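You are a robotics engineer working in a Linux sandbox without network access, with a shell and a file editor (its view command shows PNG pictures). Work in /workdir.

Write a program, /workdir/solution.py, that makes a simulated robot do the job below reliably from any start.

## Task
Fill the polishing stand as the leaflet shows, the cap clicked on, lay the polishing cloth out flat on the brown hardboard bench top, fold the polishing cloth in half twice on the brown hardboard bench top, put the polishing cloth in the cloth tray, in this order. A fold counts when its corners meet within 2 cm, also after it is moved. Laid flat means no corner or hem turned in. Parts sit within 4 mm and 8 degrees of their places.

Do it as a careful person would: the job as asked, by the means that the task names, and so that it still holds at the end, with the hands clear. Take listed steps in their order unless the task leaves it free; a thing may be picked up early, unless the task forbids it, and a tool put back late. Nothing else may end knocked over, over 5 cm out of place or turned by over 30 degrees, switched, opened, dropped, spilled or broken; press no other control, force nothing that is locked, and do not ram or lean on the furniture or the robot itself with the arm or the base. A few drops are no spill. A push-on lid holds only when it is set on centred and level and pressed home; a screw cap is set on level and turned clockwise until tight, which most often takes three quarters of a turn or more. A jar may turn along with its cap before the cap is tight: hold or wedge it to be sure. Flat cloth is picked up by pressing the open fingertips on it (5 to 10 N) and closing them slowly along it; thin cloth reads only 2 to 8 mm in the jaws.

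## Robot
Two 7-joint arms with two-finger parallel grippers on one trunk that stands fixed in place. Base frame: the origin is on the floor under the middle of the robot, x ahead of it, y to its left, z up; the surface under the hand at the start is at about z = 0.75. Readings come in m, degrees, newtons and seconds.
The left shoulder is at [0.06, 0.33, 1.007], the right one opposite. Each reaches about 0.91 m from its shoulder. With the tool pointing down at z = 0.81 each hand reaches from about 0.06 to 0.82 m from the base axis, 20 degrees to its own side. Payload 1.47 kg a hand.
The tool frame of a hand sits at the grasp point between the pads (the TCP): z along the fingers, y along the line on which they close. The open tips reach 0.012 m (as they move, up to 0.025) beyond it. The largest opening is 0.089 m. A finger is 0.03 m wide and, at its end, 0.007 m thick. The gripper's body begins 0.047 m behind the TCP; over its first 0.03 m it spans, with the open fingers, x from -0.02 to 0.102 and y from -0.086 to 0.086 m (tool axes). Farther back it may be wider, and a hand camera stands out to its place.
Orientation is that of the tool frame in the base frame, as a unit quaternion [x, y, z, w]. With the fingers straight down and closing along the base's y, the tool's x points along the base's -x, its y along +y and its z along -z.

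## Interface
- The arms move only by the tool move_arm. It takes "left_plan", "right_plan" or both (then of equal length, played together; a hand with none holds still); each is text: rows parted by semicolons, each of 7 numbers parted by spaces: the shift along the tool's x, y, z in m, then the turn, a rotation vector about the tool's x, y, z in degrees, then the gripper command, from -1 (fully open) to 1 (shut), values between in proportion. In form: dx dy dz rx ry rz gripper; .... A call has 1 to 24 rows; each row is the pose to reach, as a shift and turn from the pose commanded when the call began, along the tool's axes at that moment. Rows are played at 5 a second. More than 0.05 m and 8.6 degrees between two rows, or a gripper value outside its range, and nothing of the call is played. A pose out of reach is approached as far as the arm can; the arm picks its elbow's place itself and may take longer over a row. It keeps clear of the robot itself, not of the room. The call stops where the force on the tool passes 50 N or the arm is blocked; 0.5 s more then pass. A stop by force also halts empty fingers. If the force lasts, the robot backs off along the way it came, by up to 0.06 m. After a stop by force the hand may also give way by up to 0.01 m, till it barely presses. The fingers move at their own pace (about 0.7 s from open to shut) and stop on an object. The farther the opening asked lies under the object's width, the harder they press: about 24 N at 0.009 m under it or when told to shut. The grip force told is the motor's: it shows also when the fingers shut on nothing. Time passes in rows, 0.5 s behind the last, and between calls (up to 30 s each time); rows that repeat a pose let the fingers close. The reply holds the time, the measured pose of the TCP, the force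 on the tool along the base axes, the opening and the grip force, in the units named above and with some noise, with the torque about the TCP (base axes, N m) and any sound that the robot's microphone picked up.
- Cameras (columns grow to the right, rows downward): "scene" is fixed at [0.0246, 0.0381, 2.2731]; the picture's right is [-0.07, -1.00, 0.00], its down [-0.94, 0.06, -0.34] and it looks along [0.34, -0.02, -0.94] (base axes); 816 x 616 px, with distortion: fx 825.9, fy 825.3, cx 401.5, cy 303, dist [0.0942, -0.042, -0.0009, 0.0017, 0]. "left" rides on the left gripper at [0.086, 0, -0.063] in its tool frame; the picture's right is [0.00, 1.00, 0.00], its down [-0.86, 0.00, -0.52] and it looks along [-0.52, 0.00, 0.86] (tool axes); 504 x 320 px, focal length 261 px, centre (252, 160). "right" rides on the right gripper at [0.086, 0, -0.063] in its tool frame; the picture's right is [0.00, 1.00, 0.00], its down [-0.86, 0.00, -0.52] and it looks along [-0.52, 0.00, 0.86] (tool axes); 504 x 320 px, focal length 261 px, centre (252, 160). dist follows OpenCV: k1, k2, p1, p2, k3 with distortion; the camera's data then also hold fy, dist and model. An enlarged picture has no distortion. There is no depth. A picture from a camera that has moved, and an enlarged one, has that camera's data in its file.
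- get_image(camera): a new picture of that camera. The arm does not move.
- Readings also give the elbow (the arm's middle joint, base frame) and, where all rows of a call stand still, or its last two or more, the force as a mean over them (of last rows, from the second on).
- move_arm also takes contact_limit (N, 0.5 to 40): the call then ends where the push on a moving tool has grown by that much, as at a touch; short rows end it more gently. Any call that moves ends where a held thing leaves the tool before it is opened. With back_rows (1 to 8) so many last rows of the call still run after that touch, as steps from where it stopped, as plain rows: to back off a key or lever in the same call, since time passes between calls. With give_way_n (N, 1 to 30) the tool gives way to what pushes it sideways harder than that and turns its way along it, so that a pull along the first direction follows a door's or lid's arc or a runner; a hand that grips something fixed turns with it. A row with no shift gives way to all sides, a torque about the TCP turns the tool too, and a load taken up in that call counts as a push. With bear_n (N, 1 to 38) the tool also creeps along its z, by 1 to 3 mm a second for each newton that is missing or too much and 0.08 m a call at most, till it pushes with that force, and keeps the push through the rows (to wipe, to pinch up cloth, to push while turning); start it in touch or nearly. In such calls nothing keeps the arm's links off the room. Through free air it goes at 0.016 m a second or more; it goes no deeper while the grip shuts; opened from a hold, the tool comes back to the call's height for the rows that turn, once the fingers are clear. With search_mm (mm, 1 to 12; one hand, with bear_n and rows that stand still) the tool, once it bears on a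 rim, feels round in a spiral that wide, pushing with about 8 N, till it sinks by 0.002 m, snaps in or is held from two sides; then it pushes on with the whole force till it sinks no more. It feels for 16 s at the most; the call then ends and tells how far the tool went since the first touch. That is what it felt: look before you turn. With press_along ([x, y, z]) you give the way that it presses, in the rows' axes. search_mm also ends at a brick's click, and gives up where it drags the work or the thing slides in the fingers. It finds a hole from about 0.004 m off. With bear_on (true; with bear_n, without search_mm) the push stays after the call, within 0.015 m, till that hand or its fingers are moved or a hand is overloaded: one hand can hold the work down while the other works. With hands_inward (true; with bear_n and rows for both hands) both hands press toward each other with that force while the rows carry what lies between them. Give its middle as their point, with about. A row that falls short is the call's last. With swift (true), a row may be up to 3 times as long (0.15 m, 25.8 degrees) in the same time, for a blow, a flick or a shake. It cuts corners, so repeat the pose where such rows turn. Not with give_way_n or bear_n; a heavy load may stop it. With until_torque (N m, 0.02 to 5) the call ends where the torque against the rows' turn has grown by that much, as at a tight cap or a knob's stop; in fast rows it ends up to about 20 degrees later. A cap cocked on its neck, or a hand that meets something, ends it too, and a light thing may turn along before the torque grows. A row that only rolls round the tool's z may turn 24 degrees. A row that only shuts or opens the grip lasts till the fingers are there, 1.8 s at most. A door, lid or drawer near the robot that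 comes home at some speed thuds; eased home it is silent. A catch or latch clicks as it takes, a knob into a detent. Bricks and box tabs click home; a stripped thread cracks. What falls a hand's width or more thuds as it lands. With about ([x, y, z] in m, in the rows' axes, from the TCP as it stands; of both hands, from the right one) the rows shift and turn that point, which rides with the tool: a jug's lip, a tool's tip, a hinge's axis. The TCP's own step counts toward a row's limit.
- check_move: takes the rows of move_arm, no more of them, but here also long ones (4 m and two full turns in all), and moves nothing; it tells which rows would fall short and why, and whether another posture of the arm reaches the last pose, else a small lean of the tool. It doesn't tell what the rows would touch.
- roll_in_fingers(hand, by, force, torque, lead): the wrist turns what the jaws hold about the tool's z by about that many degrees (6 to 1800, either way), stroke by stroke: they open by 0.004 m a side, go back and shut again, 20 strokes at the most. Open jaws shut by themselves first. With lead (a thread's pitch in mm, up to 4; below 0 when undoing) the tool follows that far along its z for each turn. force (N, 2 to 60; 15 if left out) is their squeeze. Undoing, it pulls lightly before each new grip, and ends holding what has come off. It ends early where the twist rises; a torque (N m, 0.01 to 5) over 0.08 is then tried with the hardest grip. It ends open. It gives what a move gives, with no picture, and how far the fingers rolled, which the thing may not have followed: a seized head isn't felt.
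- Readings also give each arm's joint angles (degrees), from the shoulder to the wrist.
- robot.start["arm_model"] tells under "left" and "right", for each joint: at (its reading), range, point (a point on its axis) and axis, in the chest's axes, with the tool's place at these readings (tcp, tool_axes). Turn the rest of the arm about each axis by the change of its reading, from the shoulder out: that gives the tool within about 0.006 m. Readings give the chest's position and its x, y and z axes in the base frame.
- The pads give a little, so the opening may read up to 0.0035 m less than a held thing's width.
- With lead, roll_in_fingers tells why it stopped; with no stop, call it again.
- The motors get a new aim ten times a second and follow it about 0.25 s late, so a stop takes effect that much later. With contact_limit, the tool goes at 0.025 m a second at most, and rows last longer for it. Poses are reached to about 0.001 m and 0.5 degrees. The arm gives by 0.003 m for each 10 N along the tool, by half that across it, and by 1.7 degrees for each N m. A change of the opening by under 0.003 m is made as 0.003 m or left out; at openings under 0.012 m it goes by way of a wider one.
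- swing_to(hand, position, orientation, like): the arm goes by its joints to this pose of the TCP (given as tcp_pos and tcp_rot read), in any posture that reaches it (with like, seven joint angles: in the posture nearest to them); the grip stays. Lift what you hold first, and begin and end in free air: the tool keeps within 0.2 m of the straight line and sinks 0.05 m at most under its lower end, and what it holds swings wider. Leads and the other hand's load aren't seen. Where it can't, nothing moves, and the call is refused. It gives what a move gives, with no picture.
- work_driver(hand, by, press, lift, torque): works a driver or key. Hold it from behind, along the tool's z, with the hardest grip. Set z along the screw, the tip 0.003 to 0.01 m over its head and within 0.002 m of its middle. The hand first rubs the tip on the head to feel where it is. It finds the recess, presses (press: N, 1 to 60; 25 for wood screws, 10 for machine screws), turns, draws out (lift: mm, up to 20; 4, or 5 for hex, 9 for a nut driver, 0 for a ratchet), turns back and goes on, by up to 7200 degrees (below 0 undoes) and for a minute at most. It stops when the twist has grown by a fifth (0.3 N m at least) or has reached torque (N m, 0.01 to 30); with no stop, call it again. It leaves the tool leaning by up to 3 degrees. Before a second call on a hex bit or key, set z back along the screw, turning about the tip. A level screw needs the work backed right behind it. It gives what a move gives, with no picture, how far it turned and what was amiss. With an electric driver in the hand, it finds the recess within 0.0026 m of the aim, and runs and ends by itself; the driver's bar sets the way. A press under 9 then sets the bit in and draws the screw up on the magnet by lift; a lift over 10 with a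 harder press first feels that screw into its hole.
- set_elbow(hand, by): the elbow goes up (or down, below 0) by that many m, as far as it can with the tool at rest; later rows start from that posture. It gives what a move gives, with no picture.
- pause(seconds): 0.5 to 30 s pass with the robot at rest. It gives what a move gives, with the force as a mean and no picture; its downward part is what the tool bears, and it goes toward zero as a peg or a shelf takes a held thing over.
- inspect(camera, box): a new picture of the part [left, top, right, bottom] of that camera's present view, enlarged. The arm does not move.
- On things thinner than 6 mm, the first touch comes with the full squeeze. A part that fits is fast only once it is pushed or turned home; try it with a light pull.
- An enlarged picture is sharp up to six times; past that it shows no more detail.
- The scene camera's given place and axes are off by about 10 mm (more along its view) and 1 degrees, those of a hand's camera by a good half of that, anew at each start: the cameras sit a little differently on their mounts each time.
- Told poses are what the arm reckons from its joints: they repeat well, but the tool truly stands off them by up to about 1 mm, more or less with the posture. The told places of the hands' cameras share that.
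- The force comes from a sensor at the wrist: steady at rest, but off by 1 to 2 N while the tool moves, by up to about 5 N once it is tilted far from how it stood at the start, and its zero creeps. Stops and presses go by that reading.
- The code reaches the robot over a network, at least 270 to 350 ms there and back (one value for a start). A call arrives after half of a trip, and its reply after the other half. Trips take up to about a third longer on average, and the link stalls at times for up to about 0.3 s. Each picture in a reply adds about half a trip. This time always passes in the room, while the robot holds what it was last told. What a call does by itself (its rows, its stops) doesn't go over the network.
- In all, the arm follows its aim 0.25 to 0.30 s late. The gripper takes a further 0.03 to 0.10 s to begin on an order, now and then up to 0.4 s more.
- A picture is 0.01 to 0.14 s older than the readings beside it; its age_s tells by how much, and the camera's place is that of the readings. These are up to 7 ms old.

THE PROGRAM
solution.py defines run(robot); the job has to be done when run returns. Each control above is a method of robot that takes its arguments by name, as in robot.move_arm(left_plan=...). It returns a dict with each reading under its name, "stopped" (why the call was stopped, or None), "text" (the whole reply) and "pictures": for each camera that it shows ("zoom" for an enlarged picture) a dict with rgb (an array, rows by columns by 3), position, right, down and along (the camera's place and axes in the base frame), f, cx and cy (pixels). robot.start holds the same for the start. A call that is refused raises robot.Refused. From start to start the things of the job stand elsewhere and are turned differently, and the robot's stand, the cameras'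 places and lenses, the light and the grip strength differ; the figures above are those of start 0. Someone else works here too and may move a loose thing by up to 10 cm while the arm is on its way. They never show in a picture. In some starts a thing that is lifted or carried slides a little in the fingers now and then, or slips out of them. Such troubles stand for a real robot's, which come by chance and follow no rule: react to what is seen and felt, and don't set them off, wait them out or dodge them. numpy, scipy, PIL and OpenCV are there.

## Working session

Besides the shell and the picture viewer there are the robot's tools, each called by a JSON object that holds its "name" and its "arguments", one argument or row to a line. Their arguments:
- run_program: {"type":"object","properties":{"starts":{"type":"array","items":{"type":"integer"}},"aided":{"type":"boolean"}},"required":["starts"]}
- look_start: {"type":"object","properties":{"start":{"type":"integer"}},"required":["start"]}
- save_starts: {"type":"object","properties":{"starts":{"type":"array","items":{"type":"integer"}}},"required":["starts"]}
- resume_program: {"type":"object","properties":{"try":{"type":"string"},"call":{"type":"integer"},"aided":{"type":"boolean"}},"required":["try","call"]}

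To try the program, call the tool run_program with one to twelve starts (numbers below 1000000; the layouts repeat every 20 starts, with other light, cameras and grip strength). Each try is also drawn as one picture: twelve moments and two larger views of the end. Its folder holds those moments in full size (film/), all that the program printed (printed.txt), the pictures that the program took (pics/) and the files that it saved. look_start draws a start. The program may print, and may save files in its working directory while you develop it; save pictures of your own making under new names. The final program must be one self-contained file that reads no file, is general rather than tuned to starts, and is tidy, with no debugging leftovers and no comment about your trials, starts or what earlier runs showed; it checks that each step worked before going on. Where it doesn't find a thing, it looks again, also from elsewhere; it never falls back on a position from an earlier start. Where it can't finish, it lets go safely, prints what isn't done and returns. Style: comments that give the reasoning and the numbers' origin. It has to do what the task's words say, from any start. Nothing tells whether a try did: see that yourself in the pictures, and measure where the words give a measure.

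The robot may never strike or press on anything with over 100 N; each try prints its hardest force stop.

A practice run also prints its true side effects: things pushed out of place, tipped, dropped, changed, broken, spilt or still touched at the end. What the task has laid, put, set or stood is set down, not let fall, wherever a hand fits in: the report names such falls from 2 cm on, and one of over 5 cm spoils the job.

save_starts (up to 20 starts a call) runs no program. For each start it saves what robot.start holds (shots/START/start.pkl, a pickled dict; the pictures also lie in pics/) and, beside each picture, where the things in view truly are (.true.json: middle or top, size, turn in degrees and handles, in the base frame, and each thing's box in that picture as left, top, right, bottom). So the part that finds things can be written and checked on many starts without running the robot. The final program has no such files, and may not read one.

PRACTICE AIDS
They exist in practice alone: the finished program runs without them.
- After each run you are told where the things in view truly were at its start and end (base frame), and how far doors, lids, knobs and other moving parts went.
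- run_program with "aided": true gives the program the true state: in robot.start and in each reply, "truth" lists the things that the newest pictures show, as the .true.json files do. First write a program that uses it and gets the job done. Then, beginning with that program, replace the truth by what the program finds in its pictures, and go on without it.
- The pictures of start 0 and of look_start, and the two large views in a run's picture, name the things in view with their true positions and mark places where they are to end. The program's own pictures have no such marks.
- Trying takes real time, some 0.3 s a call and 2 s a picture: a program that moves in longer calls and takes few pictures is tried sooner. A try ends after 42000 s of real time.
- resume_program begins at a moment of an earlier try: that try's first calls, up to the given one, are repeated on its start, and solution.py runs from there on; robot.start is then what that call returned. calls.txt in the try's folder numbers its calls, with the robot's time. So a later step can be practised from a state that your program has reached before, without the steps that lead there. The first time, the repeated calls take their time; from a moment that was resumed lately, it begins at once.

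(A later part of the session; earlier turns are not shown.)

```bash
cd /workdir && cat src/70_cloth.py src/72_flatten.py
```

```text
# ----------------------------------------------------------------------------
# The cloth's place of work
# ----------------------------------------------------------------------------

# Camera x, y from the stand's, yaw and pitch for looking over the right arm's side.
TRAY_SURVEY = [(0.42, -0.35, 60, 25), (0.50, -0.45, 95, 10), (0.56, -0.45, 15, 38), (0.47, -0.60, 0, 27),
               (0.54, -0.75, -25, 38), (0.50, -0.75, -70, 10)]


class Workplace:
    """The free part of the bench between the stand and the tray, and the cloth on it."""

    def __init__(self, rig, bench, stand, standing):
        self.rig, self.bench, self.z = rig, bench, bench.z
        self.left, self.right = rig.arms
        self.stand, self.standing = stand, standing
        self.hands = Hands(rig, bench, standing)
        self.tray = self.fixtures = self.site = None

    def begin(self):
        """Calibrate the right camera, find the tray and choose where to work."""
        self.rig.park(self.left)
        self.search_tray()
        self.choose_site()

    def search_tray(self):
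        for turned in (0, 15, -15):
            views = self.rig.views_from(self.right, [
                camera_pose([x, self.stand.T[1, 3] + y, self.z + SURVEY_HEIGHT - 0.04 * (k % 2)], yaw + turned, pitch)
                for k, (x, y, yaw, pitch) in enumerate(TRAY_SURVEY)], self.z + 0.25)
            mount, _, agreed = fit_mount(views, self.z, 0.0003)
            log("right mount", mount, agreed)  #D
            if agreed >= 30:
                self.right.mount = mount
            for view in views:
                view.correct(self.right.mount)
            self.bench.add(views)
            if self.find_tray(views):
                return
        raise Trouble("the tray was not found")

    def look_at_tray(self):
        """Find the tray anew, as it may have been moved; returns the outline of the cloth in or near it."""
        self.rig.park(self.left)
        for _ in range(2):
            centre = self.tray.T[:2, 3]
            views = self.rig.views_from(self.right, [
                camera_pose(at(centre + side * 0.06 * Y - 0.02 * X, self.z + 0.4), 0, 27) for side in (1, -1)], self.z + 0.2)
            if self.find_tray(views):
                break
            self.search_tray()
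        return Outline(views, Chart(centre - 0.42, centre + 0.42, 0.001), self.z + TRAY_FLOOR)

    def beyond_tray(self, points):
        """How far places lie outside the tray's floor; below zero inside."""
        return np.abs((points - self.tray.T[:2, 3]) @ self.tray.T[:2, :2]).max(axis=-1) - (TRAY_HALF - 0.004)

    def find_tray(self, views):
        beside = self.bench.chart.points(0)[..., 1] < self.stand.T[1, 3] - 0.3
        T, rating = find_fixture(TRAY, [view.besides("yellow") for view in views],
                                 self.bench.chart, self.z, self.bench.top * beside)
        log("tray", T[:2, 3], heading(T[:, 0]), rating)  #D
        if rating > 0.25:
            self.tray = Thing(TRAY, T)
            walls = [polyline(rectangle([0, 0], half, half, z), 0.004)[0]
                     for half in (TRAY_HALF, TRAY_HALF - 0.004) for z in np.linspace(0.002, TRAY_TOP, 6)]
            walls = moved(T, np.concatenate(walls))
            self.hands.obstacles = np.concatenate([self.standing, walls])
            self.fixtures = spatial.cKDTree(np.concatenate([self.stand.cloud, walls])[:, :2])
        return rating > 0.25

    def choose_site(self):
        """The middle of the square in which the flat cloth has the most room and is best within reach."""
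        things = [self.stand.cloud[::5], self.tray.cloud[::20], self.bench.leaflet[self.bench.leaflet[:, 2] < self.z + 0.02]]

        def merit(xy):
            corners = rectangle(xy, SIDE / 2, SIDE / 2, 0)[:, :2]
            reach = [np.linalg.norm(corner - arm.shoulder) for corner, arm in
                     zip(corners, (self.right, self.right, self.left, self.left))]
            stand, tray, leaflet = [np.abs(points[:, :2] - xy).max(axis=1).min() - SIDE / 2 for points in things]
            margins = np.array([self.bench.margin(corners) - 0.015, stand - 0.005, tray, leaflet + 0.01,
                                min(reach) - 0.19, 0.77 - max(reach)])
            return -np.exp(-margins / 0.015).sum()

        middle = self.stand.T[:2, 3] + [-0.09, -0.335]
        self.site = max((middle + offset for offset in itertools.product(np.arange(-0.05, 0.06, 0.01),
                                                                         np.arange(-0.06, 0.06, 0.005))), key=merit)
        log("site", self.site, self.site - middle, merit(self.site))  #D

    @property
    def edge(self):
        """The x of the bench's front edge."""
        return next(x for x in np.arange(self.site[0], 0, -0.002) if self.bench.margin([x, self.site[1]]) < 0.002)

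    def look(self):
        """The cloth's outline from both hands' cameras; they move if it is not all in view."""
        centre = self.site
        for arm in self.rig.arms:
            self.rig.unwind(arm)
        for aside in (None, (0, 0), (0, -0.15), (0, 0.15), (0.1, 0), (0, 0)):
            self.rig.travel({arm: (*camera_pose(at(centre + side * 0.14 * Y, self.z + 0.45), 0, 24), OPEN)
                             for arm, side in ((self.left, 1), (self.right, -1))}, self.z + CROSSING + 0.03, ROW_STEP)
            outline = Outline([self.rig.look(arm) for arm in self.rig.arms],
                              Chart(centre - 0.42, centre + 0.42, 0.001), self.z)
            found = outline.area > 0.08 * SIDE ** 2
            if found and (outline.whole or aside is not None):
                return outline
            centre = np.clip(outline.middle, self.site - 0.15, self.site + 0.15) if found else self.site + (aside or 0)
        raise Trouble("the cloth was not found")

    def in_place(self, outline, spots):
        """Whether the cloth still lies under the hands as it was seen; someone may have moved it."""
        arm = max(spots, key=lambda arm: arm is self.right)
        lost, gained = outline.differs(self.rig.look(arm), spots[arm], self.z)
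        log("   differs %.2f %.2f" % (lost, gained))  #D
        return lost < 0.15

    def poise(self, outline, stance, opening):
        """Go over a stance; returns {arm: xy} to come down on, or nothing if the cloth is not there."""
        spots = dict(zip(self.rig.arms, stance.spots))
        stop = self.hands.glide(self.hands.approach(stance), 0.04, opening)
        log("   poised", stop) if stop else None  #D
        return spots if not stop and self.in_place(outline, spots) else {}

    def run_up(self, last, toward, longest):
        """How far behind the hands' last stance hanging cloth can come down on the bare bench."""
        hem = np.linspace(*last.but(half=last.half + 0.03).spots, 20)
        for far in np.arange(longest, 0, -0.005):
            line = hem - far * toward
            if self.bench.margin(line) > 0.01 and self.fixtures.query(line)[0].min() > 0.005:
                return far
        return 0.0

    def align(self, outline, side, goal, spot):
        """Bring the folded cloth to a spot, with the side that faces about `side` toward `goal`.

        Returns its outline and that side's direction then.
        """
        for _ in range(4):
            middle, side, _, _ = outline.axes(side)
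            by = wrap(heading(goal) - heading(side))
            if abs(by) < 10 and np.linalg.norm(middle - spot) < 0.02:
                break
            side = goal if self.swivel(outline, by, spot) else side
            outline = self.look()
        return outline, side

    def swivel(self, outline, by, spot):
        """Turn the cloth under one hand's open fingertips and slide it to a spot; False if it was not there."""
        rig, hands, start = self.rig, self.hands, outline.box.mean(axis=0)
        radius = np.linalg.norm(outline.points - start, axis=1).max()
        # It turns where its corners pass the stand and the tray and stay on the bench.
        pivot = max((self.site + offset for offset in itertools.product(np.arange(-0.06, 0.065, 0.01), repeat=2)),
                    key=lambda xy: min(self.fixtures.query(xy)[0], self.bench.margin(xy) + 0.01, radius + 0.015)
                    - 0.05 * np.linalg.norm(xy - self.site))
        arm = min(rig.arms, key=lambda arm: np.linalg.norm(self.site - arm.shoulder))
        short = min(outline.box[1] - outline.box[0], outline.box[2] - outline.box[1], key=np.linalg.norm)
        easy = arm.azimuth(start) - by / 2
        yaw = easy + wrap(heading(short) - easy, 180)
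        rig.park(rig.other(arm))
        rig.travel({arm: (at(start, self.z + POISED), tool(yaw), OPEN)}, self.z + CROSSING)
        landed = self.in_place(outline, {arm: start}) and hands.land({arm: start}, 2 * SLIDE)
        if landed:
            way = [(pivot, 0), (pivot, by), (spot, by)]
            stop = rig.follow({arm: [(at(xy, arm.p[2]), tool(yaw + turned), None) for xy, turned in way]}, 0.01,
                              onward=True, bear_n=2 * SLIDE)
            log("   swivelled", arm.name, "%.0f" % by, pivot - self.site, stop, arm.force)  #D
        hands.withdraw([arm])
        return landed
# ----------------------------------------------------------------------------
# Laying the cloth out flat
# ----------------------------------------------------------------------------

# Fingertips behind their last place and over the bench while they lay hanging cloth down. Its
# low hem touches first and is dragged for some centimetres, which draws the sheet straight.
LAY_OPEN = [(0.345, 0.27), (0.28, 0.235), (0.16, 0.14), (0.04, 0.045), (0.0, 0.01)]
# The same from before the bench: the low hem hangs over its edge, which strokes it straight.
LAY_OVER_EDGE = [(0.345, 0.23), (0.28, 0.19), (0.16, 0.12), (0.04, 0.04), (0.0, 0.01)]
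HANG = 0.31             # fingertips over the bench when the cloth hangs free from a hem
NEARLY_OPEN = 0.78      # from this share of its area on, what is amiss lies along the hems
SMALL_FLAP = 0.03       # the gap left by a turned corner that is too light to drop open when it hangs
ON_CLOTH = 0.02         # so much further in, both fingers stand on the cloth and take only its top layer


class Spreader:
    """Opens the cloth by hanging it from two corners and laying it down; then brushes and pulls out what is left."""

    def __init__(self, place):
        self.place, self.hands, self.rig, self.z = place, place.hands, place.rig, place.z
        self.spoiled = []                  # corners that have been tried in vain

    def flatten(self, loose=None):
        """Work on the cloth until it lies flat; returns its outline.

        If it has been folded, `loose` is the way from its middle to its own corners.
        """
        idle, best, brushed, pulls, self.spoiled = 0, 0.0, [], 0, []
        for step in range(60):
            outline = self.place.look()
            # After much work, a lack of length that is too slight for a turned hem will do.
            if outline.is_flat(0.008 if step < 15 and pulls < 2 else 0.012):
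                return outline
            if step == 0 and loose is not None:
                if outline.share < 0.45:
                    self.gather(outline, sorted(outline.corners, key=lambda corner: -corner.xy @ loose)[:1])
                    continue
                idle, best = 1, outline.share
            if self.place.beyond_tray(outline.points).min() < -0.02:
                self.gather(outline, outline.corners)
                continue
            if outline.share > 0.93:
                flaps = [(apex, outline.gap(apex)) for apex in outline.box if outline.gap(apex)]
                fresh = [(apex, gap) for apex, gap in flaps if all(np.linalg.norm(apex - xy) > 0.1 for xy in brushed)]
                log("  gaps", [round(1000 * gap) for _, gap in flaps], len(fresh))  #D
                if fresh and max(gap for _, gap in flaps) < SMALL_FLAP:
                    brushed += [apex for apex, _ in fresh]
                    if any([self.brush(outline, *flap) for flap in fresh]):
                        continue
                if not flaps and outline.share > 0.96 and pulls < 2 and self.pull(outline):
                    pulls += 1
                    continue
            # What has been tried stays in doubt until the cloth lies more open than before.
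            if outline.share > min(best + 0.05, NEARLY_OPEN):
                idle, best, self.spoiled = 0, outline.share, self.spoiled[-2:] if outline.share < NEARLY_OPEN else []
            idle, brushed, pulls = idle + 1, [], 0
            if idle <= 7 and self.spread(outline, idle > 1):
                continue
            if idle > 7 or outline.share < 0.3 or (idle > 1 and outline.share < 0.6):
                self.gather(outline, outline.corners)
                idle, best = 0, 0.0
            else:
                self.place.swivel(outline, wrap(-heading(outline.axes(X)[1]), 90) if idle == 1 else 45, self.place.site)
        raise Trouble("the cloth does not lie flat")

    # Lifting

    def doubt(self, corner):
        return corner.flaw + 3.0 * sum(np.linalg.norm(corner.xy - xy) < 0.05 for xy in self.spoiled)

    def pairs(self, outline):
        """Pairs of corners, anticlockwise, the likeliest ends of one hem first."""
        pairs = []
        for a, b in itertools.permutations(outline.corners, 2):
            chord, way = b.xy - a.xy, (b.way - a.way) % outline.length
            if 0.1 < np.linalg.norm(chord) < SIDE + 0.013 and way < 0.42:
                between = [c.flaw for c in outline.corners if 0.03 < (c.way - a.way) % outline.length < way - 0.03]
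                cost = (self.doubt(a) + self.doubt(b) + 1.5 * (2 - (a.after - b.before) @ unit(chord))
                        + 2 * max(0.0, 2.5 - min(between, default=9)) + 20 * max(0.0, way - SIDE - 0.02)
                        + 20 * max(0.0, 0.2 - way))
                pairs.append((cost, a, b))
        return sorted(pairs, key=lambda pair: pair[0])

    def spread_plans(self, outline, stuck):
        """Ways to take two corners, with their costs; the cloth is then laid down toward `sense` times x.

        That always turns it over, as a ridge opens well only when it is pushed over from behind.
        A corner that looks true is taken from its edge, unless that has led nowhere.
        """
        for (cost, a, b), sense in itertools.product(self.pairs(outline)[:8], (1, -1)):
            ends = [(a, a.after, left_of(a.after)), (b, b.before, -left_of(b.before))][::sense]
            hems = [outline.hem_near(corner.xy, along, inward, HEM_INSET) + inward * ON_CLOTH
                    * (stuck or corner.flaw > (3.0 if outline.share > NEARLY_OPEN else 1.6)) for corner, along, inward in ends]
            inwards, angle = [inward for *_, inward in ends], Stance.on(*hems).angle
            if abs(angle) < 110:
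                # Turning far in the air tangles a heap.
                cost += (1.2 - outline.share) * abs(angle) / 35
                for effort, grip in self.hands.hem_grips(hems, inwards, 1, 3):
                    yield cost + effort, grip, inwards, sense

    def lays(self, grip, sense):
        """The stances that lift the cloth and those that lay it down, the better way first."""
        place = self.place
        last = Stance(place.site + sense * (SIDE / 2 - RIDGE) * X, 0.0, 0.0, SIDE / 2 - HEM_INSET,
                      90 * np.sign(grip.yaws - grip.angle))
        ways = [(last.middle[0] - place.edge + 0.02, LAY_OVER_EDGE)] if sense > 0 else []
        for start, way in ways + [(place.run_up(last, sense * X, LAY_OPEN[0][0]), LAY_OPEN)]:
            lay = [last.but(middle=last.middle - sense * (min(far, start) if k else start) * X, height=height)
                   for k, (far, height) in enumerate(way)]
            hang = lay[0].but(height=HANG, half=grip.half)
            yield [grip.toward(hang, share).but(height=min(HANG, 0.08 + 0.4 * share)) for share in np.arange(1, 7) / 6], lay

    def spread(self, outline, stuck):
        """Lift the cloth by two corners and lay it down by dragging; False if no two can be taken."""
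        hands, arms = self.hands, self.rig.arms
        plans = sorted(self.spread_plans(outline, stuck), key=lambda plan: plan[0])[:120]
        plan = next(((grip, inwards, sense, lift, lay) for _, grip, inwards, sense in plans if hands.can_take(grip, HEM_OPENING)
                     for lift, lay in self.lays(grip, sense) if hands.allows(lift + lay)), None)
        if not plan:
            log("  no way to spread")  #D
            return False
        grip, inwards, sense, lift, lay = plan
        log("  spread sense %d angle %.0f stuck %d edge %d" % (sense, grip.angle, stuck, lay[0].height < 0.25), grip.yaws, grip.pitches, *grip.spots, "deep", [round(1000 * outline.depth(xy)) for xy in grip.spots])  #D
        spots = self.place.poise(outline, grip, HEM_OPENING)
        failed = hands.take(spots, dict(zip(arms, inwards)), (0.0, 0.015)) if spots else arms
        if not failed:
            hands.shift({arm: [(0.03 * UP, None), (0.07 * UP, None)] for arm in arms})
            failed = [arm for arm in arms if arm.width < ONE_LAYER]
            if failed:
                hands.shift({arm: [(-0.05 * UP, None)] for arm in arms})
        if failed:
            log("   failed", *[arm.name for arm in failed])  #D
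            self.spoiled += [spots[arm] for arm in failed if spots]
            hands.retreat(grip, 0.045)
            return True
        stop = hands.glide(lift)
        half = hands.stretch(2 * lay[0].half + 0.003) if hands.hold() else lay[0].half
        stop = hands.glide([stance.but(half=half) for stance in lay])
        log("   laid", stop, *[arm.width for arm in arms])  #D
        self.spoiled += [arm.tip[:2] + sense * 0.02 * X for arm in arms]
        hands.leave(arms, sense * X, 1)
        return True

    def gather(self, outline, corners):
        """Lift the cloth by one corner and trail it over the bench, which shakes out folds and bares others."""
        hands, place = self.hands, self.place
        options = []
        for corner, arm, side, deeper in itertools.product(corners, self.rig.arms, (90, -90, 45, -45), (0, 0.03)):
            xy, yaw = corner.xy + (0.047 + deeper) * corner.inward, heading(corner.inward) + side
            yaw = arm.azimuth(xy) + wrap(yaw - arm.azimuth(xy))
            options.append((self.doubt(corner) + (abs(side) < 90) + 75 * deeper + abs(yaw - arm.azimuth(xy)) / 300
                            + 2 * np.linalg.norm(xy - arm.shoulder), arm, xy, yaw))
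        options += [(99, arm, outline.middle, yaw) for arm in self.rig.arms for yaw in (0, 45, -45, 90, -90)]
        for _, arm, xy, yaw in sorted(options, key=lambda option: option[0]):
            pitch = next(hands.pitches_for(arm, xy, yaw, 0.065), None)
            if pitch is not None:
                break
        else:
            raise Trouble("the cloth is out of reach")
        log("  gather", arm.name, xy, yaw, pitch)  #D
        self.rig.park(self.rig.other(arm))
        self.rig.travel({arm: (*arm.leaning(at(xy, self.z + POISED), tool(yaw, pitch), 0.065), 0.065)},
                        self.z + CROSSING + 0.02)
        self.spoiled.append(xy)
        if place.in_place(outline, {arm: xy}):
            hands.pinch({arm: xy}, {arm: np.zeros(2)})
        if arm.grip == 0 and arm.width > ONE_LAYER:
            site, end = place.site, place.site - 0.13 * X
            way = [(xy, 0.1), ((xy + site) / 2, 0.3), (site + 0.1 * X, 0.44), (site + 0.12 * X, 0.33),
                   (site, 0.15), (end + 0.02 * X, 0.04), (end, 0.02)]
            self.rig.follow({arm: [(*arm.leaning(at(spot, self.z + height), tool(yaw * max(0, 1 - k / 2))), None)
                                   for k, (spot, height) in enumerate(way)]}, 0.03, onward=True)
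            self.spoiled = [end]
        hands.withdraw([arm], 0.05)

    # Tidying

    def brush(self, outline, apex, gap):
        """Stroke outward over a blunt corner, just clear of one layer: that opens a flap which lies on top."""
        hands, out = self.hands, unit(apex - outline.box.mean(axis=0))
        # The flap's tip lies twice the gap from where it belongs.
        ends = [apex - (2 * gap + 0.02) * out, apex + 0.005 * out]
        options = [(np.linalg.norm(apex - arm.shoulder) + abs(twist) / 500, arm, arm.azimuth(apex) + twist)
                   for arm in self.rig.arms for side in (90, -90) for twist in [wrap(heading(out) + side - arm.azimuth(apex))]]
        for _, arm, yaw in sorted(options, key=lambda option: option[0]):
            pitches = set.intersection(*[set(hands.pitches_for(arm, xy, yaw, 0.0)) for xy in ends])
            if pitches:
                break
        else:
            return False
        R = tool(yaw, min(pitches, key=abs))
        start, end = [at(xy - tip_reach(0.0) * R[:2, 2], self.z + THICKNESS + 0.0015 - lowest(finger_boxes(0.0), np.zeros(3), R))
                      for xy in ends]
        log("  brush", arm.name, apex, yaw, min(pitches, key=abs))  #D
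        self.rig.park(self.rig.other(arm))
        self.rig.travel({arm: (start + 0.03 * UP, R, 0.0)}, self.z + CROSSING + 0.02)
        self.rig.follow({arm: [(start, None, None), (end, None, None)]}, 0.008, onward=True)
        hands.withdraw([arm])
        return True

    def pull(self, outline):
        """Press down the two corners that lie most too near each other, and slide them to where a flat square has them."""
        hands, quad, middle = self.hands, outline.quad, outline.quad.mean(axis=0)
        spin = heading(sum(spun(corner - middle, -90 * k) for k, corner in enumerate(quad)))
        goals = np.array([middle + (SIDE / math.sqrt(2) + 0.004) * direction(spin + 90 * k) for k in range(4)])
        # A short side means a pleat, while a short diagonal may be a mere skew; it counts half.
        lack = {(k - 1, k): SIDE - outline.sides[k - 1] for k in range(4)}
        lack.update({(k, k + 2): (math.sqrt(2) * SIDE - outline.diagonals[k]) / 2 for k in range(2)})
        ends = sorted(max(lack, key=lack.get), key=lambda k: -quad[k][1])
        start = Stance.on(*[quad[k] + 0.03 * unit(middle - quad[k]) for k in ends])
        end = Stance.on(*[goals[k] + 0.03 * unit(middle - quad[k]) for k in ends])
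        if self.place.bench.margin(start.spots + end.spots) < 0.02:
            return False
        for yaws in itertools.product((0, 45, -45, 90, -90), repeat=2):
            if hands.allows([end.but(yaws=yaws)]) and hands.can_take(start.but(yaws=yaws)):
                break
        else:
            return False
        log("  pull", *[(1000 * (goals[k] - quad[k])).round() for k in ends])  #D
        spots = self.place.poise(outline, start.but(yaws=yaws), 0.0)
        if spots and hands.land(spots, SLIDE):
            hands.slide([end.but(yaws=yaws)], 0.006)
        hands.retreat(start.but(yaws=yaws), 0.0)
        return True
```

```bash
cd /workdir && cat src/50_outline.py src/60_hands.py src/76_stow.py
```

```text
# ----------------------------------------------------------------------------
# The cloth as the cameras see it
# ----------------------------------------------------------------------------

SIDE = 0.312            # of the square cloth's outline when it lies flat, m
THICKNESS = 0.002


class Corner:
    """A pointed place of the outline.

    `before` and `after` are the directions of the two edges away from it, going
    anticlockwise; `flaw` tells how unlike a true corner of the cloth it is, and
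    `way` how far round the outline it lies.
    """

    def __init__(self, xy, before, after, flaw, way):
        self.xy, self.before, self.after, self.flaw, self.way = xy, before, after, flaw, way
        self.inward = unit(before + after)


class Outline:
    """The cloth's footprint: what all views agree to be yellow at the bench's level."""

    def __init__(self, views, chart, z):
        self.chart, self.views = chart, views
        points = chart.points(z + THICKNESS)
        seen = sum(view.sample(view.clear, points) for view in views)
        other = sum(view.sample((1 - view.mask("yellow")) * view.clear, points) for view in views)
        yellow = ((seen > 0.9) & (other < 0.5 * np.maximum(1, seen - 1))).astype(np.uint8)
        yellow = cv2.morphologyEx(yellow, cv2.MORPH_CLOSE, np.ones((3, 3), np.uint8))
        contours, _ = cv2.findContours(yellow, cv2.RETR_EXTERNAL, cv2.CHAIN_APPROX_NONE)
        contour = max(contours, key=cv2.contourArea, default=np.zeros((1, 1, 2), np.int32))
        self.area = cv2.contourArea(contour) * chart.cell ** 2
        self.share = self.area / SIDE ** 2
        self.mask = cv2.drawContours(np.zeros_like(yellow), [contour], -1, 1, -1)
        self.points = chart.place(contour[:, 0])
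        if cv2.contourArea(self.points.astype(np.float32), True) < 0:
            self.points = self.points[::-1]
        self.length = cv2.arcLength(contour, True) * chart.cell
        self.middle = chart.low + np.array(ndimage.center_of_mass(self.mask)) * chart.cell
        self.whole = bool(np.all(seen[cv2.dilate(self.mask, np.ones((5, 5), np.uint8)) > 0] > 0.9))

    @cached_property
    def corners(self):
        """The places where two straight edges meet at about a right angle, anticlockwise."""
        way = np.r_[0, np.cumsum(np.linalg.norm(np.diff(self.points, axis=0), axis=1))]
        points = np.array([np.interp(np.arange(0, way[-1], 0.002), way, axis) for axis in self.points.T]).T
        found = []
        for k in range(len(points)):
            sides = [points[(k + sense * np.arange(3, 19)) % len(points)] for sense in (-1, 1)]
            lines = [np.linalg.svd(side - side.mean(axis=0))[2][0] for side in sides]
            before, after = [line * np.sign(line @ (side[-1] - side[0])) for line, side in zip(lines, sides)]
            angle, xy, flaw = wrap(heading(before) - heading(after)), points[k], 99.0
            if 20 < angle < 140:
                s = np.linalg.solve(np.c_[before, -after], sides[1].mean(axis=0) - sides[0].mean(axis=0))[0]
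                point = sides[0].mean(axis=0) + s * before
                bent = sum(np.std((side - point) @ left_of(line)) for side, line in zip(sides, lines))
                blunt = np.linalg.norm(point - xy)
                xy, flaw = point if blunt < 0.005 else xy, abs(angle - 88) / 25 + bent / 0.002 + blunt / 0.004
            found.append(Corner(xy, before, after, flaw, 0.002 * k))
        least = ndimage.minimum_filter1d([corner.flaw for corner in found], 21, mode="wrap")
        return [corner for corner, best in zip(found, least) if corner.flaw == best < 99]

    @cached_property
    def quad(self):
        """The four corners that span the largest area, anticlockwise."""
        hull = cv2.approxPolyDP(cv2.convexHull((1000 * self.points).astype(np.float32)), 1.5, True)[:, 0] / 1000
        fours = hull[list(itertools.combinations(range(len(hull)), 4))] if len(hull) > 3 else self.box[None]
        a, b = fours[:, 2] - fours[:, 0], fours[:, 3] - fours[:, 1]
        areas = a[:, 0] * b[:, 1] - a[:, 1] * b[:, 0]
        best = np.abs(areas).argmax()
        quad = fours[best][::1 if areas[best] > 0 else -1].astype(float)
        # The picture blunts a corner; where its edges meet is truer.
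        return np.array([next((corner.xy for corner in self.corners if np.linalg.norm(corner.xy - xy) < 0.006), xy)
                         for xy in quad])

    @property
    def sides(self):
        return np.linalg.norm(self.quad - np.roll(self.quad, -1, axis=0), axis=1)

    @property
    def diagonals(self):
        return np.linalg.norm(self.quad[:2] - self.quad[2:], axis=1)

    @property
    def waviness(self):
        """How far the outline strays from the straight lines between its four corners."""
        quad = (1000 * self.quad).astype(np.float32)
        return max(abs(cv2.pointPolygonTest(quad, (float(x), float(y)), True)) for x, y in 1000 * self.points[::3]) / 1000

    @cached_property
    def box(self):
        """The corners of the least rectangle round the outline."""
        return cv2.boxPoints(cv2.minAreaRect((1000 * self.points).astype(np.float32))).astype(float) / 1000

    def axes(self, near):
        """Middle of that rectangle, its axis nearest to a direction, and its size along and across that."""
        u, v = sorted((self.box[1] - self.box[0], self.box[2] - self.box[1]), key=lambda e: -abs(unit(e) @ near))
        return self.box.mean(axis=0), unit(u) * np.sign(u @ near), np.linalg.norm(u), np.linalg.norm(v)

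    def depth(self, xy):
        """How far inside the outline a place lies; below zero outside."""
        return cv2.pointPolygonTest((1000 * self.points).astype(np.float32), (1000.0 * xy[0], 1000.0 * xy[1]), True) / 1000

    def gap(self, apex):
        """How far the cloth stays from a corner of its box; 0 if it has a sharp corner there."""
        tip = max(self.points, key=lambda xy: xy @ (apex - self.box.mean(axis=0)))
        sharp = any(corner.flaw < 2.0 and np.linalg.norm(corner.xy - tip) < 0.007 for corner in self.corners)
        gap = -self.depth(apex)
        # The picture's blur and a slight curl blunt a corner by up to 8 mm.
        return 0.0 if sharp or gap < 0.008 else gap

    def is_flat(self, slack=0.012):
        """A corner turned in by as little as 15 mm bends the outline by 20; a pleat takes area and length.

        `slack` is how much a side may fall short. The weave may lie a little skew.
        """
        return (self.whole and self.share > 0.99 and self.waviness < 0.011
                and SIDE - slack < self.sides.min() and self.sides.max() < SIDE + 0.014
                and np.abs(self.diagonals - math.sqrt(2) * SIDE).max() < 0.02)

    def is_folded(self, times):
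        """Whether the outline is the half or the quarter of the square that folds with meeting corners give."""
        short, long = sorted(self.axes(X)[2:])
        return (self.whole and abs(self.share * 2 ** times - 1.03) < 0.09
                and short < 0.172 and long < (0.335 if times == 1 else 0.178))

    def extent(self, origin, toward, width, percentile=50):
        """How far the cloth reaches from a point on it, measured over some width."""
        ahead, aside = (self.points - origin) @ toward, (self.points - origin) @ left_of(toward)
        ahead = ahead[(ahead > 0) & (np.abs(aside) < width / 2)]
        return np.percentile(ahead, percentile) if len(ahead) else 0.0

    def hem_near(self, corner, along, inward, inset):
        """Where a finger that comes from outside meets the hem that runs `along` from a corner."""
        inside = corner + inset * along + 0.02 * inward
        return inside - inward * np.clip(self.extent(inside, -inward, 2 * FINGER_HALF, 90), 0.01, 0.03)

    def differs(self, view, xy, z):
        """The shares of the cloth and of the bare bench round a place that a new view shows otherwise."""
        offsets = np.stack(np.mgrid[-0.06:0.061:0.003, -0.06:0.061:0.003], -1)
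        points = np.dstack([xy + offsets, np.full(offsets.shape[:2], z + THICKNESS)])
        was, now = self.chart.lookup(self.mask, points[..., :2]) > 0.5, view.sample(view.mask("yellow"), points) > 0.5
        seen = view.sees(points)
        return (seen & was & ~now).sum() / max(seen.sum(), 1), (seen & ~was & now).sum() / max(seen.sum(), 1)
# ----------------------------------------------------------------------------
# Two hands on the cloth
# ----------------------------------------------------------------------------

PRESS = 7.0             # N on the open fingertips for a pinch: the middle of what the task advises
SLIDE = 3.0             # N on shut fingertips to slide the cloth: it clings to them far more than to the bench
ONE_LAYER = 0.0012      # a pinch of one layer reads 2 to 3 mm, an empty one 0
TWO_LAYERS = 0.0042     # and one of two layers 5 to 7 mm
CROSSING = 0.14         # fingertips over the bench on the way: above the capped bottle
POISED = 0.075          # and before they go down: above a heap of cloth

# A hem is pinched from its edge: the outer finger comes down on the bench just beyond it and pushes it
# against the inner one, which pins the cloth. All layers then stand up between them as one low ridge.
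HEM_OPENING = 0.05
BEYOND_HEM = 0.003
HEM_INSET = 0.01        # from the corner to the finger's middle; a corner that sticks out would be creased
RIDGE = 0.042           # the length of cloth that such a ridge takes up
PITCHES = (0, 3, -3, 7, -7, 12, -12, 18, -18)
# A hem that has been turned over is let go on the move: way, height over the cloth and opening. The
# trailing finger stays while the grip opens, then pushes the ridge over and strokes it flat.
LEAVE = [(0.015, 0.006, 0.03), (0.035, 0.004, None), (0.07, 0.0025, None)]


class Stance:
    """Both hands' places as figures that can be blended without the hands crossing.

    middle: between the fingertips; height: their lowest edge's over the bench;
    angle: the turn of the line from right to left, 0 when they are side by side;
    half: half their distance; yaws, pitches and rolls: of the left and the right tool, the yaws not wrapped.
    """

    def __init__(self, middle, height, angle, half, yaws, pitches=(0.0, 0.0), rolls=(0.0, 0.0)):
        self.middle, self.height, self.angle, self.half = np.array(middle, float), height, angle, half
        self.yaws, self.pitches, self.rolls = np.array([yaws, pitches, rolls], float)

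    @classmethod
    def on(cls, left, right, *turns):
        return cls((left + right) / 2, 0.0, wrap(heading(left - right) - 90), np.linalg.norm(left - right) / 2,
                   *turns or [(0.0, 0.0)])

    def but(self, **changes):
        return Stance(**{**vars(self), **changes})

    def toward(self, other, share):
        return Stance(**{name: value + share * (vars(other)[name] - value) for name, value in vars(self).items()})

    @property
    def spots(self):
        return [self.middle + side * self.half * direction(self.angle + 90) for side in (1, -1)]


def blended(stances, count=4):
    return [a.toward(b, (k + 1) / count) for a, b in zip(stances, stances[1:]) for k in range(count)]


class Hands:
    """The moves that all work on the cloth is made of."""

    def __init__(self, rig, bench, obstacles):
        self.rig, self.bench, self.z = rig, bench, bench.z
        self.arms = rig.arms
        self.obstacles = obstacles

    def poses(self, stance, opening=0.0):
        heights = self.z + stance.height + FINGER_HALF * np.abs(np.sin(np.radians(stance.pitches)))
        return {arm: arm.leaning(at(xy, z), tool(*turns), opening) for arm, xy, z, *turns in
                zip(self.arms, stance.spots, heights, stance.yaws, stance.pitches, stance.rolls)}

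    def room(self, p, R, opening):
        return clearance(hand_boxes(opening), p, R, self.obstacles)

    def pitches_for(self, arm, xy, yaw, opening):
        """The pitches with which a hand can press both fingertips on a spot, the least first.

        Only pitch keeps the two tips level, so no other lean will do for a pinch.
        """
        across = direction(yaw + 90) * (opening / 2 + 0.007)
        if abs(yaw - arm.azimuth(xy)) > 150 or self.bench.margin([xy + across, xy - across]) < 0.004:
            return
        for pitch in PITCHES:
            R = tool(yaw, pitch)
            p = at(xy, self.z) - tip_reach(opening) * R[:, 2]
            if min(self.room(p, R, opening), self.room(p + 0.03 * UP, R, opening)) > 0.006 and arm.bends(p, R):
                yield pitch

    def hem_grips(self, hems, inwards, layers, choices):
        """Stances that pinch at two places, with their costs; `inwards` point from each hem into the cloth.

        Each hand has its camera toward either end of the hem. Its outer finger
        is lower by the thickness of the layers that the inner one stands on.
        """
        angle, hands = Stance.on(*hems).angle, []
        for arm, hem, other, inward in zip(self.arms, hems, hems[::-1], inwards):
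            xy, grips = hem + inward * (HEM_OPENING / 2 - BEYOND_HEM), []
            for yaw in angle + wrap(heading(inward) - angle, 180) + np.array([90, -90]):
                # The camera stands out by 0.105 m and the other hand's wrist by 0.055 m.
                if 0.06 < direction(yaw) @ (other - hem) <= math.dist(hem, other) < 0.15:
                    continue
                roll = math.degrees(layers * THICKNESS / (HEM_OPENING + 0.007)) * np.sign(inward @ direction(yaw + 90))
                grips += [(abs(pitch) / 15 + abs(yaw - arm.azimuth(xy)) / 300, xy, yaw, pitch, roll)
                          for pitch in itertools.islice(self.pitches_for(arm, xy, yaw, HEM_OPENING), choices)]
            hands.append(grips)
        for left, right in itertools.product(*hands):
            costs, spots, *turns = zip(left, right)
            yield sum(costs), Stance.on(*spots, *turns)

    def allows(self, stances, opening=0.0):
        """Whether the hands can take these stances, clear of each other and of all that stands about."""
        if any(abs(yaw - arm.azimuth(xy)) > 152 for stance in stances
               for arm, xy, yaw in zip(self.arms, stance.spots, stance.yaws)):
            return False
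        for stance in stances:
            poses = self.poses(stance, opening)
            left, right = [arm.spheres(p, R, opening) for arm, (p, R) in poses.items()]
            if left is None or right is None or any(self.room(p, R, opening) < 0.004 for p, R in poses.values()):
                return False
            if (spatial.distance.cdist(left[:, :3], right[:, :3]) - left[:, 3:] - right[:, 3]).min() < 0.012:
                return False
        return True

    def approach(self, grip):
        """The way from side by side to just over a grip; the hands turn before they close in."""
        wide = grip.but(height=CROSSING, half=max(grip.half, 0.13))
        return blended([Stance(grip.middle, 0.25, 0.0, 0.15, (0, 0)), wide], 3) + [
            grip.but(height=CROSSING - 0.02), grip.but(height=POISED)]

    def can_take(self, grip, opening=0.0):
        return self.allows([grip] + self.approach(grip)[::-1], opening)

    def glide(self, stances, step=0.03, opening=None):
        ways = [self.poses(stance, opening or 0.0) for stance in stances]
        return self.rig.follow({arm: [(*poses[arm], opening) for poses in ways] for arm in self.arms}, step, onward=True)

    def shift(self, moves, step=0.015, **options):
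        """Move {arm: [(shift, opening), ...]} from where the hands are, without turning."""
        return self.rig.follow({arm: [(arm.p + shift, None, opening) for shift, opening in way]
                                for arm, way in moves.items()}, step, onward=True, **options)

    def land(self, spots, force):
        """Bring the fingertips down on {arm: xy} and let them bear; False if they meet something hard first."""
        moves = {}
        for arm, xy in spots.items():
            sink = lowest(finger_boxes(arm.width), arm.p, arm.R) - self.z - 0.012
            # The last 0.01 m go along the fingers.
            moves[arm] = [(at(xy - arm.tip[:2] + 0.01 * arm.R[:2, 2] / arm.R[2, 2], -sink), None)]
        stop = self.shift(moves, 0.01)
        if stop or any(np.linalg.norm(arm.force) > 12 for arm in spots):
            log("   no landing", stop, *[arm.force for arm in spots])  #D
            return False
        self.rig.stay(spots, 6, onward=True, bear_n=force)
        return True

    def slide(self, stances, step=0.014):
        """Move bearing fingertips through stances; where a hand leans, its lowest edge keeps its height."""
        fingers, ways = finger_boxes(0.0), [self.poses(stance) for stance in stances]
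        paths = {}
        for arm in self.arms:
            level = lowest(fingers, arm.p, arm.R)
            paths[arm] = [(at(p, level - lowest(fingers, at(p, 0), R)), R, None) for p, R in (way[arm] for way in ways)]
        return self.rig.follow(paths, step, onward=True, bear_n=SLIDE)

    def pinch(self, spots, inwards):
        """Press the open fingertips on {arm: xy} and close them slowly, the one toward `inwards` staying where it is."""
        if self.land(spots, PRESS):
            log("   landed", *["%s h %.1f F %.0f" % (a.name[0], 1000 * (a.tip[2] - self.z), a.force[2]) for a in spots])  #D
            self.rig.follow({arm: [(arm.p + at(inwards[arm], 0) * (arm.grip - opening) / 2, None, opening)
                                   for opening in [*np.linspace(arm.grip, 0, 8)[1:], 0, 0]] for arm in spots},
                            onward=True, bear_n=PRESS)
            log("   pinch", *["%s w %.1f" % (a.name[0], a.width * 1000) for a in spots])  #D

    def take(self, spots, inwards, shifts, least=(ONE_LAYER, ONE_LAYER)):
        """Pinch with both hands; one that holds too little tries again, shifted inward. Returns those that fail."""
        failed = self.arms
        for shift in shifts:
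            if shift:
                self.shift({arm: [(0.002 * UP, 0.02), (0.03 * UP, HEM_OPENING)] for arm in failed})
            self.pinch({arm: spots[arm] + shift * inwards[arm] for arm in failed}, inwards)
            failed = [arm for arm, width in zip(self.arms, least) if arm.grip > 0 or arm.width < width]
            if not failed:
                break
        return failed

    def hold(self):
        return all(arm.width > ONE_LAYER for arm in self.arms)

    def leave(self, arms, toward, layers):
        """Let go of a hem that lies turned over, the top one of so many layers."""
        moves, opening = {}, LEAVE[0][2]
        for arm in arms:
            level = lowest(finger_boxes(opening), arm.p, arm.R) - self.z - layers * THICKNESS
            most = next((far for far in np.arange(LEAVE[-1][0], 0, -0.005)
                         if self.room(arm.p + at(far * toward, -level), arm.R, opening) > 0.004), 0.0)
            moves[arm] = [(at(min(far, most) * toward, height - level), opening) for far, height, opening in LEAVE]
        self.shift(moves, 0.01)
        self.withdraw(arms)

    def withdraw(self, arms, opening=None):
        """Open, if asked to, and draw the fingers out upward."""
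        if opening is not None and any(arm.grip < opening - 0.003 for arm in arms):
            self.shift({arm: [(0.003 * UP, (arm.grip + opening) / 2)] + [(0.004 * UP, opening)] * 2 for arm in arms})
        paths = {}
        for arm in arms:
            back = arm.p - 0.03 * arm.R[:, 2]
            paths[arm] = [(back, None, None), (arm.drawn_in(back + 0.05 * UP, arm.R), None, None)]
        self.rig.follow(paths, 0.02, onward=True)

    def retreat(self, grip, opening):
        """Give up a grip and go back by the way in, on which the hands are known to miss each other."""
        self.withdraw(self.arms, opening)
        self.glide(self.approach(grip)[-2::-1], 0.04, opening)

    def stretch(self, most):
        """Draw the hands apart until the cloth between them is taut; returns half their distance."""
        left, right = self.arms
        apart = unit(at(left.p - right.p, 0))
        for _ in range(4):
            gap, pull = np.linalg.norm(left.tip - right.tip), (right.force - left.force) @ apart / 2
            # The wrists' force readings are good to about a newton.
            if gap > most - 0.002 or pull > 1.25:
                break
            self.shift({left: [(apart * (most - gap) / 2, None)], right: [(apart * (gap - most) / 2, None)]},
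                       0.004, contact_limit=1.5)
        gap, pull = np.linalg.norm(left.tip - right.tip), (right.force - left.force) @ apart / 2
        log("   taut at %.0f pull %.1f w %.1f %.1f" % (1000 * gap, pull, 1000 * left.width, 1000 * right.width))  #D
        # Each newton of pull has stretched cloth and arms by about a millimetre.
        return (gap - 0.001 * max(pull, 0)) / 2
# ----------------------------------------------------------------------------
# Putting the cloth in the tray
# ----------------------------------------------------------------------------

TENT_INSET = 0.025      # so far from its tip a corner just fits between the open fingers
TENT_PRESS = 4.0        # N, to keep the fingertips on the bench so that the bottom layer cannot slip under them
HALF_DIAGONAL = 0.113   # of the folded cloth
TOW_HEIGHT = 0.075      # the cloth then slopes down from the fingers over the tray's wall


class Stower:
    """Tows the folded cloth into the tray by its heart, the corner where the two creases meet.

    The fingers stand on either side of that corner and squeeze it up into a small tent. That
    takes all layers and draws each alike; a grip on one side would shift them on each other.
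    """

    def __init__(self, place):
        self.place, self.hands, self.rig, self.z = place, place.hands, place.rig, place.z
        self.arm = place.right

    def put_away(self, outline, heart):
        """Put the cloth, whose heart points about to `heart`, in the tray; False if it does not lie folded in there."""
        place = self.place
        place.look_at_tray()
        for _ in range(4):
            if place.beyond_tray(outline.middle) > 0.04:
                toward = unit(place.tray.T[:2, 3] - place.site)
                outline, side = place.align(outline, spun(heart, 45), spun(toward, 45), place.site)
                heart = spun(side, -45)
                if not outline.is_folded(2):
                    return False
            heart = self.stow(outline, heart)
            outline = place.look_at_tray()
            if outline.whole and place.beyond_tray(outline.points).max() < 0.006:
                return outline.is_folded(2)
            if not outline.whole or place.beyond_tray(outline.middle) > 0.04:
                outline = place.look()
        return False

    def trail(self, start, out):
        """Places, headings and heights for fingertips that tow the cloth in along a diagonal of the tray."""
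        tray = self.place.tray.T
        centre, middle = tray[:2, 3], start - (HALF_DIAGONAL - TENT_INSET) * out
        axis = max((direction(heading(tray[:, 0]) + 45 + 90 * k) for k in range(4)),
                   key=lambda axis: axis @ (centre - middle + 0.05 * out))
        goal = centre + (HALF_DIAGONAL - TENT_INSET) * axis
        far = np.linalg.norm(goal - start)
        # A trailer lags behind a turn, so the way overdoes it.
        gate = goal - min(0.55 * far, 0.2) * spun(axis, 0.5 * wrap(heading(axis) - heading(out)))
        share = np.linspace(0, 1, 200)[:, None]
        handles = [start, start + 0.15 * far * out, gate, gate, goal]
        path = sum(math.comb(4, k) * share ** k * (1 - share) ** (4 - k) * handle for k, handle in enumerate(handles))
        # The cloth follows like a trailer, and the hand turns with it.
        axle, way = start - 0.11 * out, []
        for xy in path:
            axle = xy + 0.11 * unit(axle - xy)
            way.append((xy, heading(xy - axle), min(TOW_HEIGHT, TRAY_FLOOR + 0.003 + min(
                1.2 * np.linalg.norm(xy - start), 0.6 * np.linalg.norm(goal - xy)))))
        return way[7::8]

    def pose(self, xy, R, height, opening):
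        """The pose that has the lowest edge of the fingertips at a height over a place."""
        p, R = self.arm.leaning(at(xy, self.z + height), R, opening)
        return at(p, self.z + height - lowest(finger_boxes(opening), at(p, 0), R)), R

    def stow(self, outline, heart):
        """One attempt; returns the way that the heart points after it."""
        rig, arm, hands = self.rig, self.arm, self.hands
        out = spun(outline.axes(spun(heart, 45))[1], -45)
        start = max(outline.box, key=lambda xy: xy @ out) - TENT_INSET * out
        way = self.trail(start, out)
        spin = min((0, 180), key=lambda spin: max(abs(wrap(yaw + spin - arm.azimuth(xy))) for xy, yaw, _ in way))
        yaw = arm.azimuth(start) + wrap(heading(out) + spin - arm.azimuth(start))
        pitch = next(hands.pitches_for(arm, start, yaw, OPEN), None)
        log("  stow spin", spin, "pitch", pitch, "turn %.0f" % wrap(way[-1][1] - heading(out)))  #D
        if pitch is None:
            return out
        rig.park(self.place.left)
        rig.travel({arm: (*self.pose(start, tool(yaw, pitch), POISED, OPEN), OPEN)}, self.z + CROSSING, ROW_STEP)
        if self.place.in_place(outline, {arm: start}) and hands.land({arm: start}, TENT_PRESS):
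            rig.follow({arm: [(None, None, opening) for opening in [*np.linspace(OPEN, 0, 12)[1:], 0, 0]]},
                       onward=True, bear_n=TENT_PRESS)
            log("   tent w %.1f" % (1000 * arm.width))  #D
            for first in range(0, len(way), 5):
                part = way[first:first + 5]
                # Should the tray have been moved, the last part of the way may come down on its wall.
                care = {"contact_limit": 6} if part[-1] is way[-1] else {}
                if arm.width < ONE_LAYER or rig.follow(
                        {arm: [(*self.pose(xy, tool(yaw + spin), height, 0.0), 0.0) for xy, yaw, height in part]},
                        0.012, onward=True, **care):
                    log("   tow ends", first, "w %.1f" % (1000 * arm.width))  #D
                    break
                out = direction(part[2][1])
        # The tent must have room to sink, or it would cling to the fingers.
        opening = next((wide for wide in (0.06, 0.05, 0.04, 0.03) if hands.room(arm.p, arm.R, wide) > 0.004), 0.02)
        hands.withdraw([arm], opening)
        return out
```

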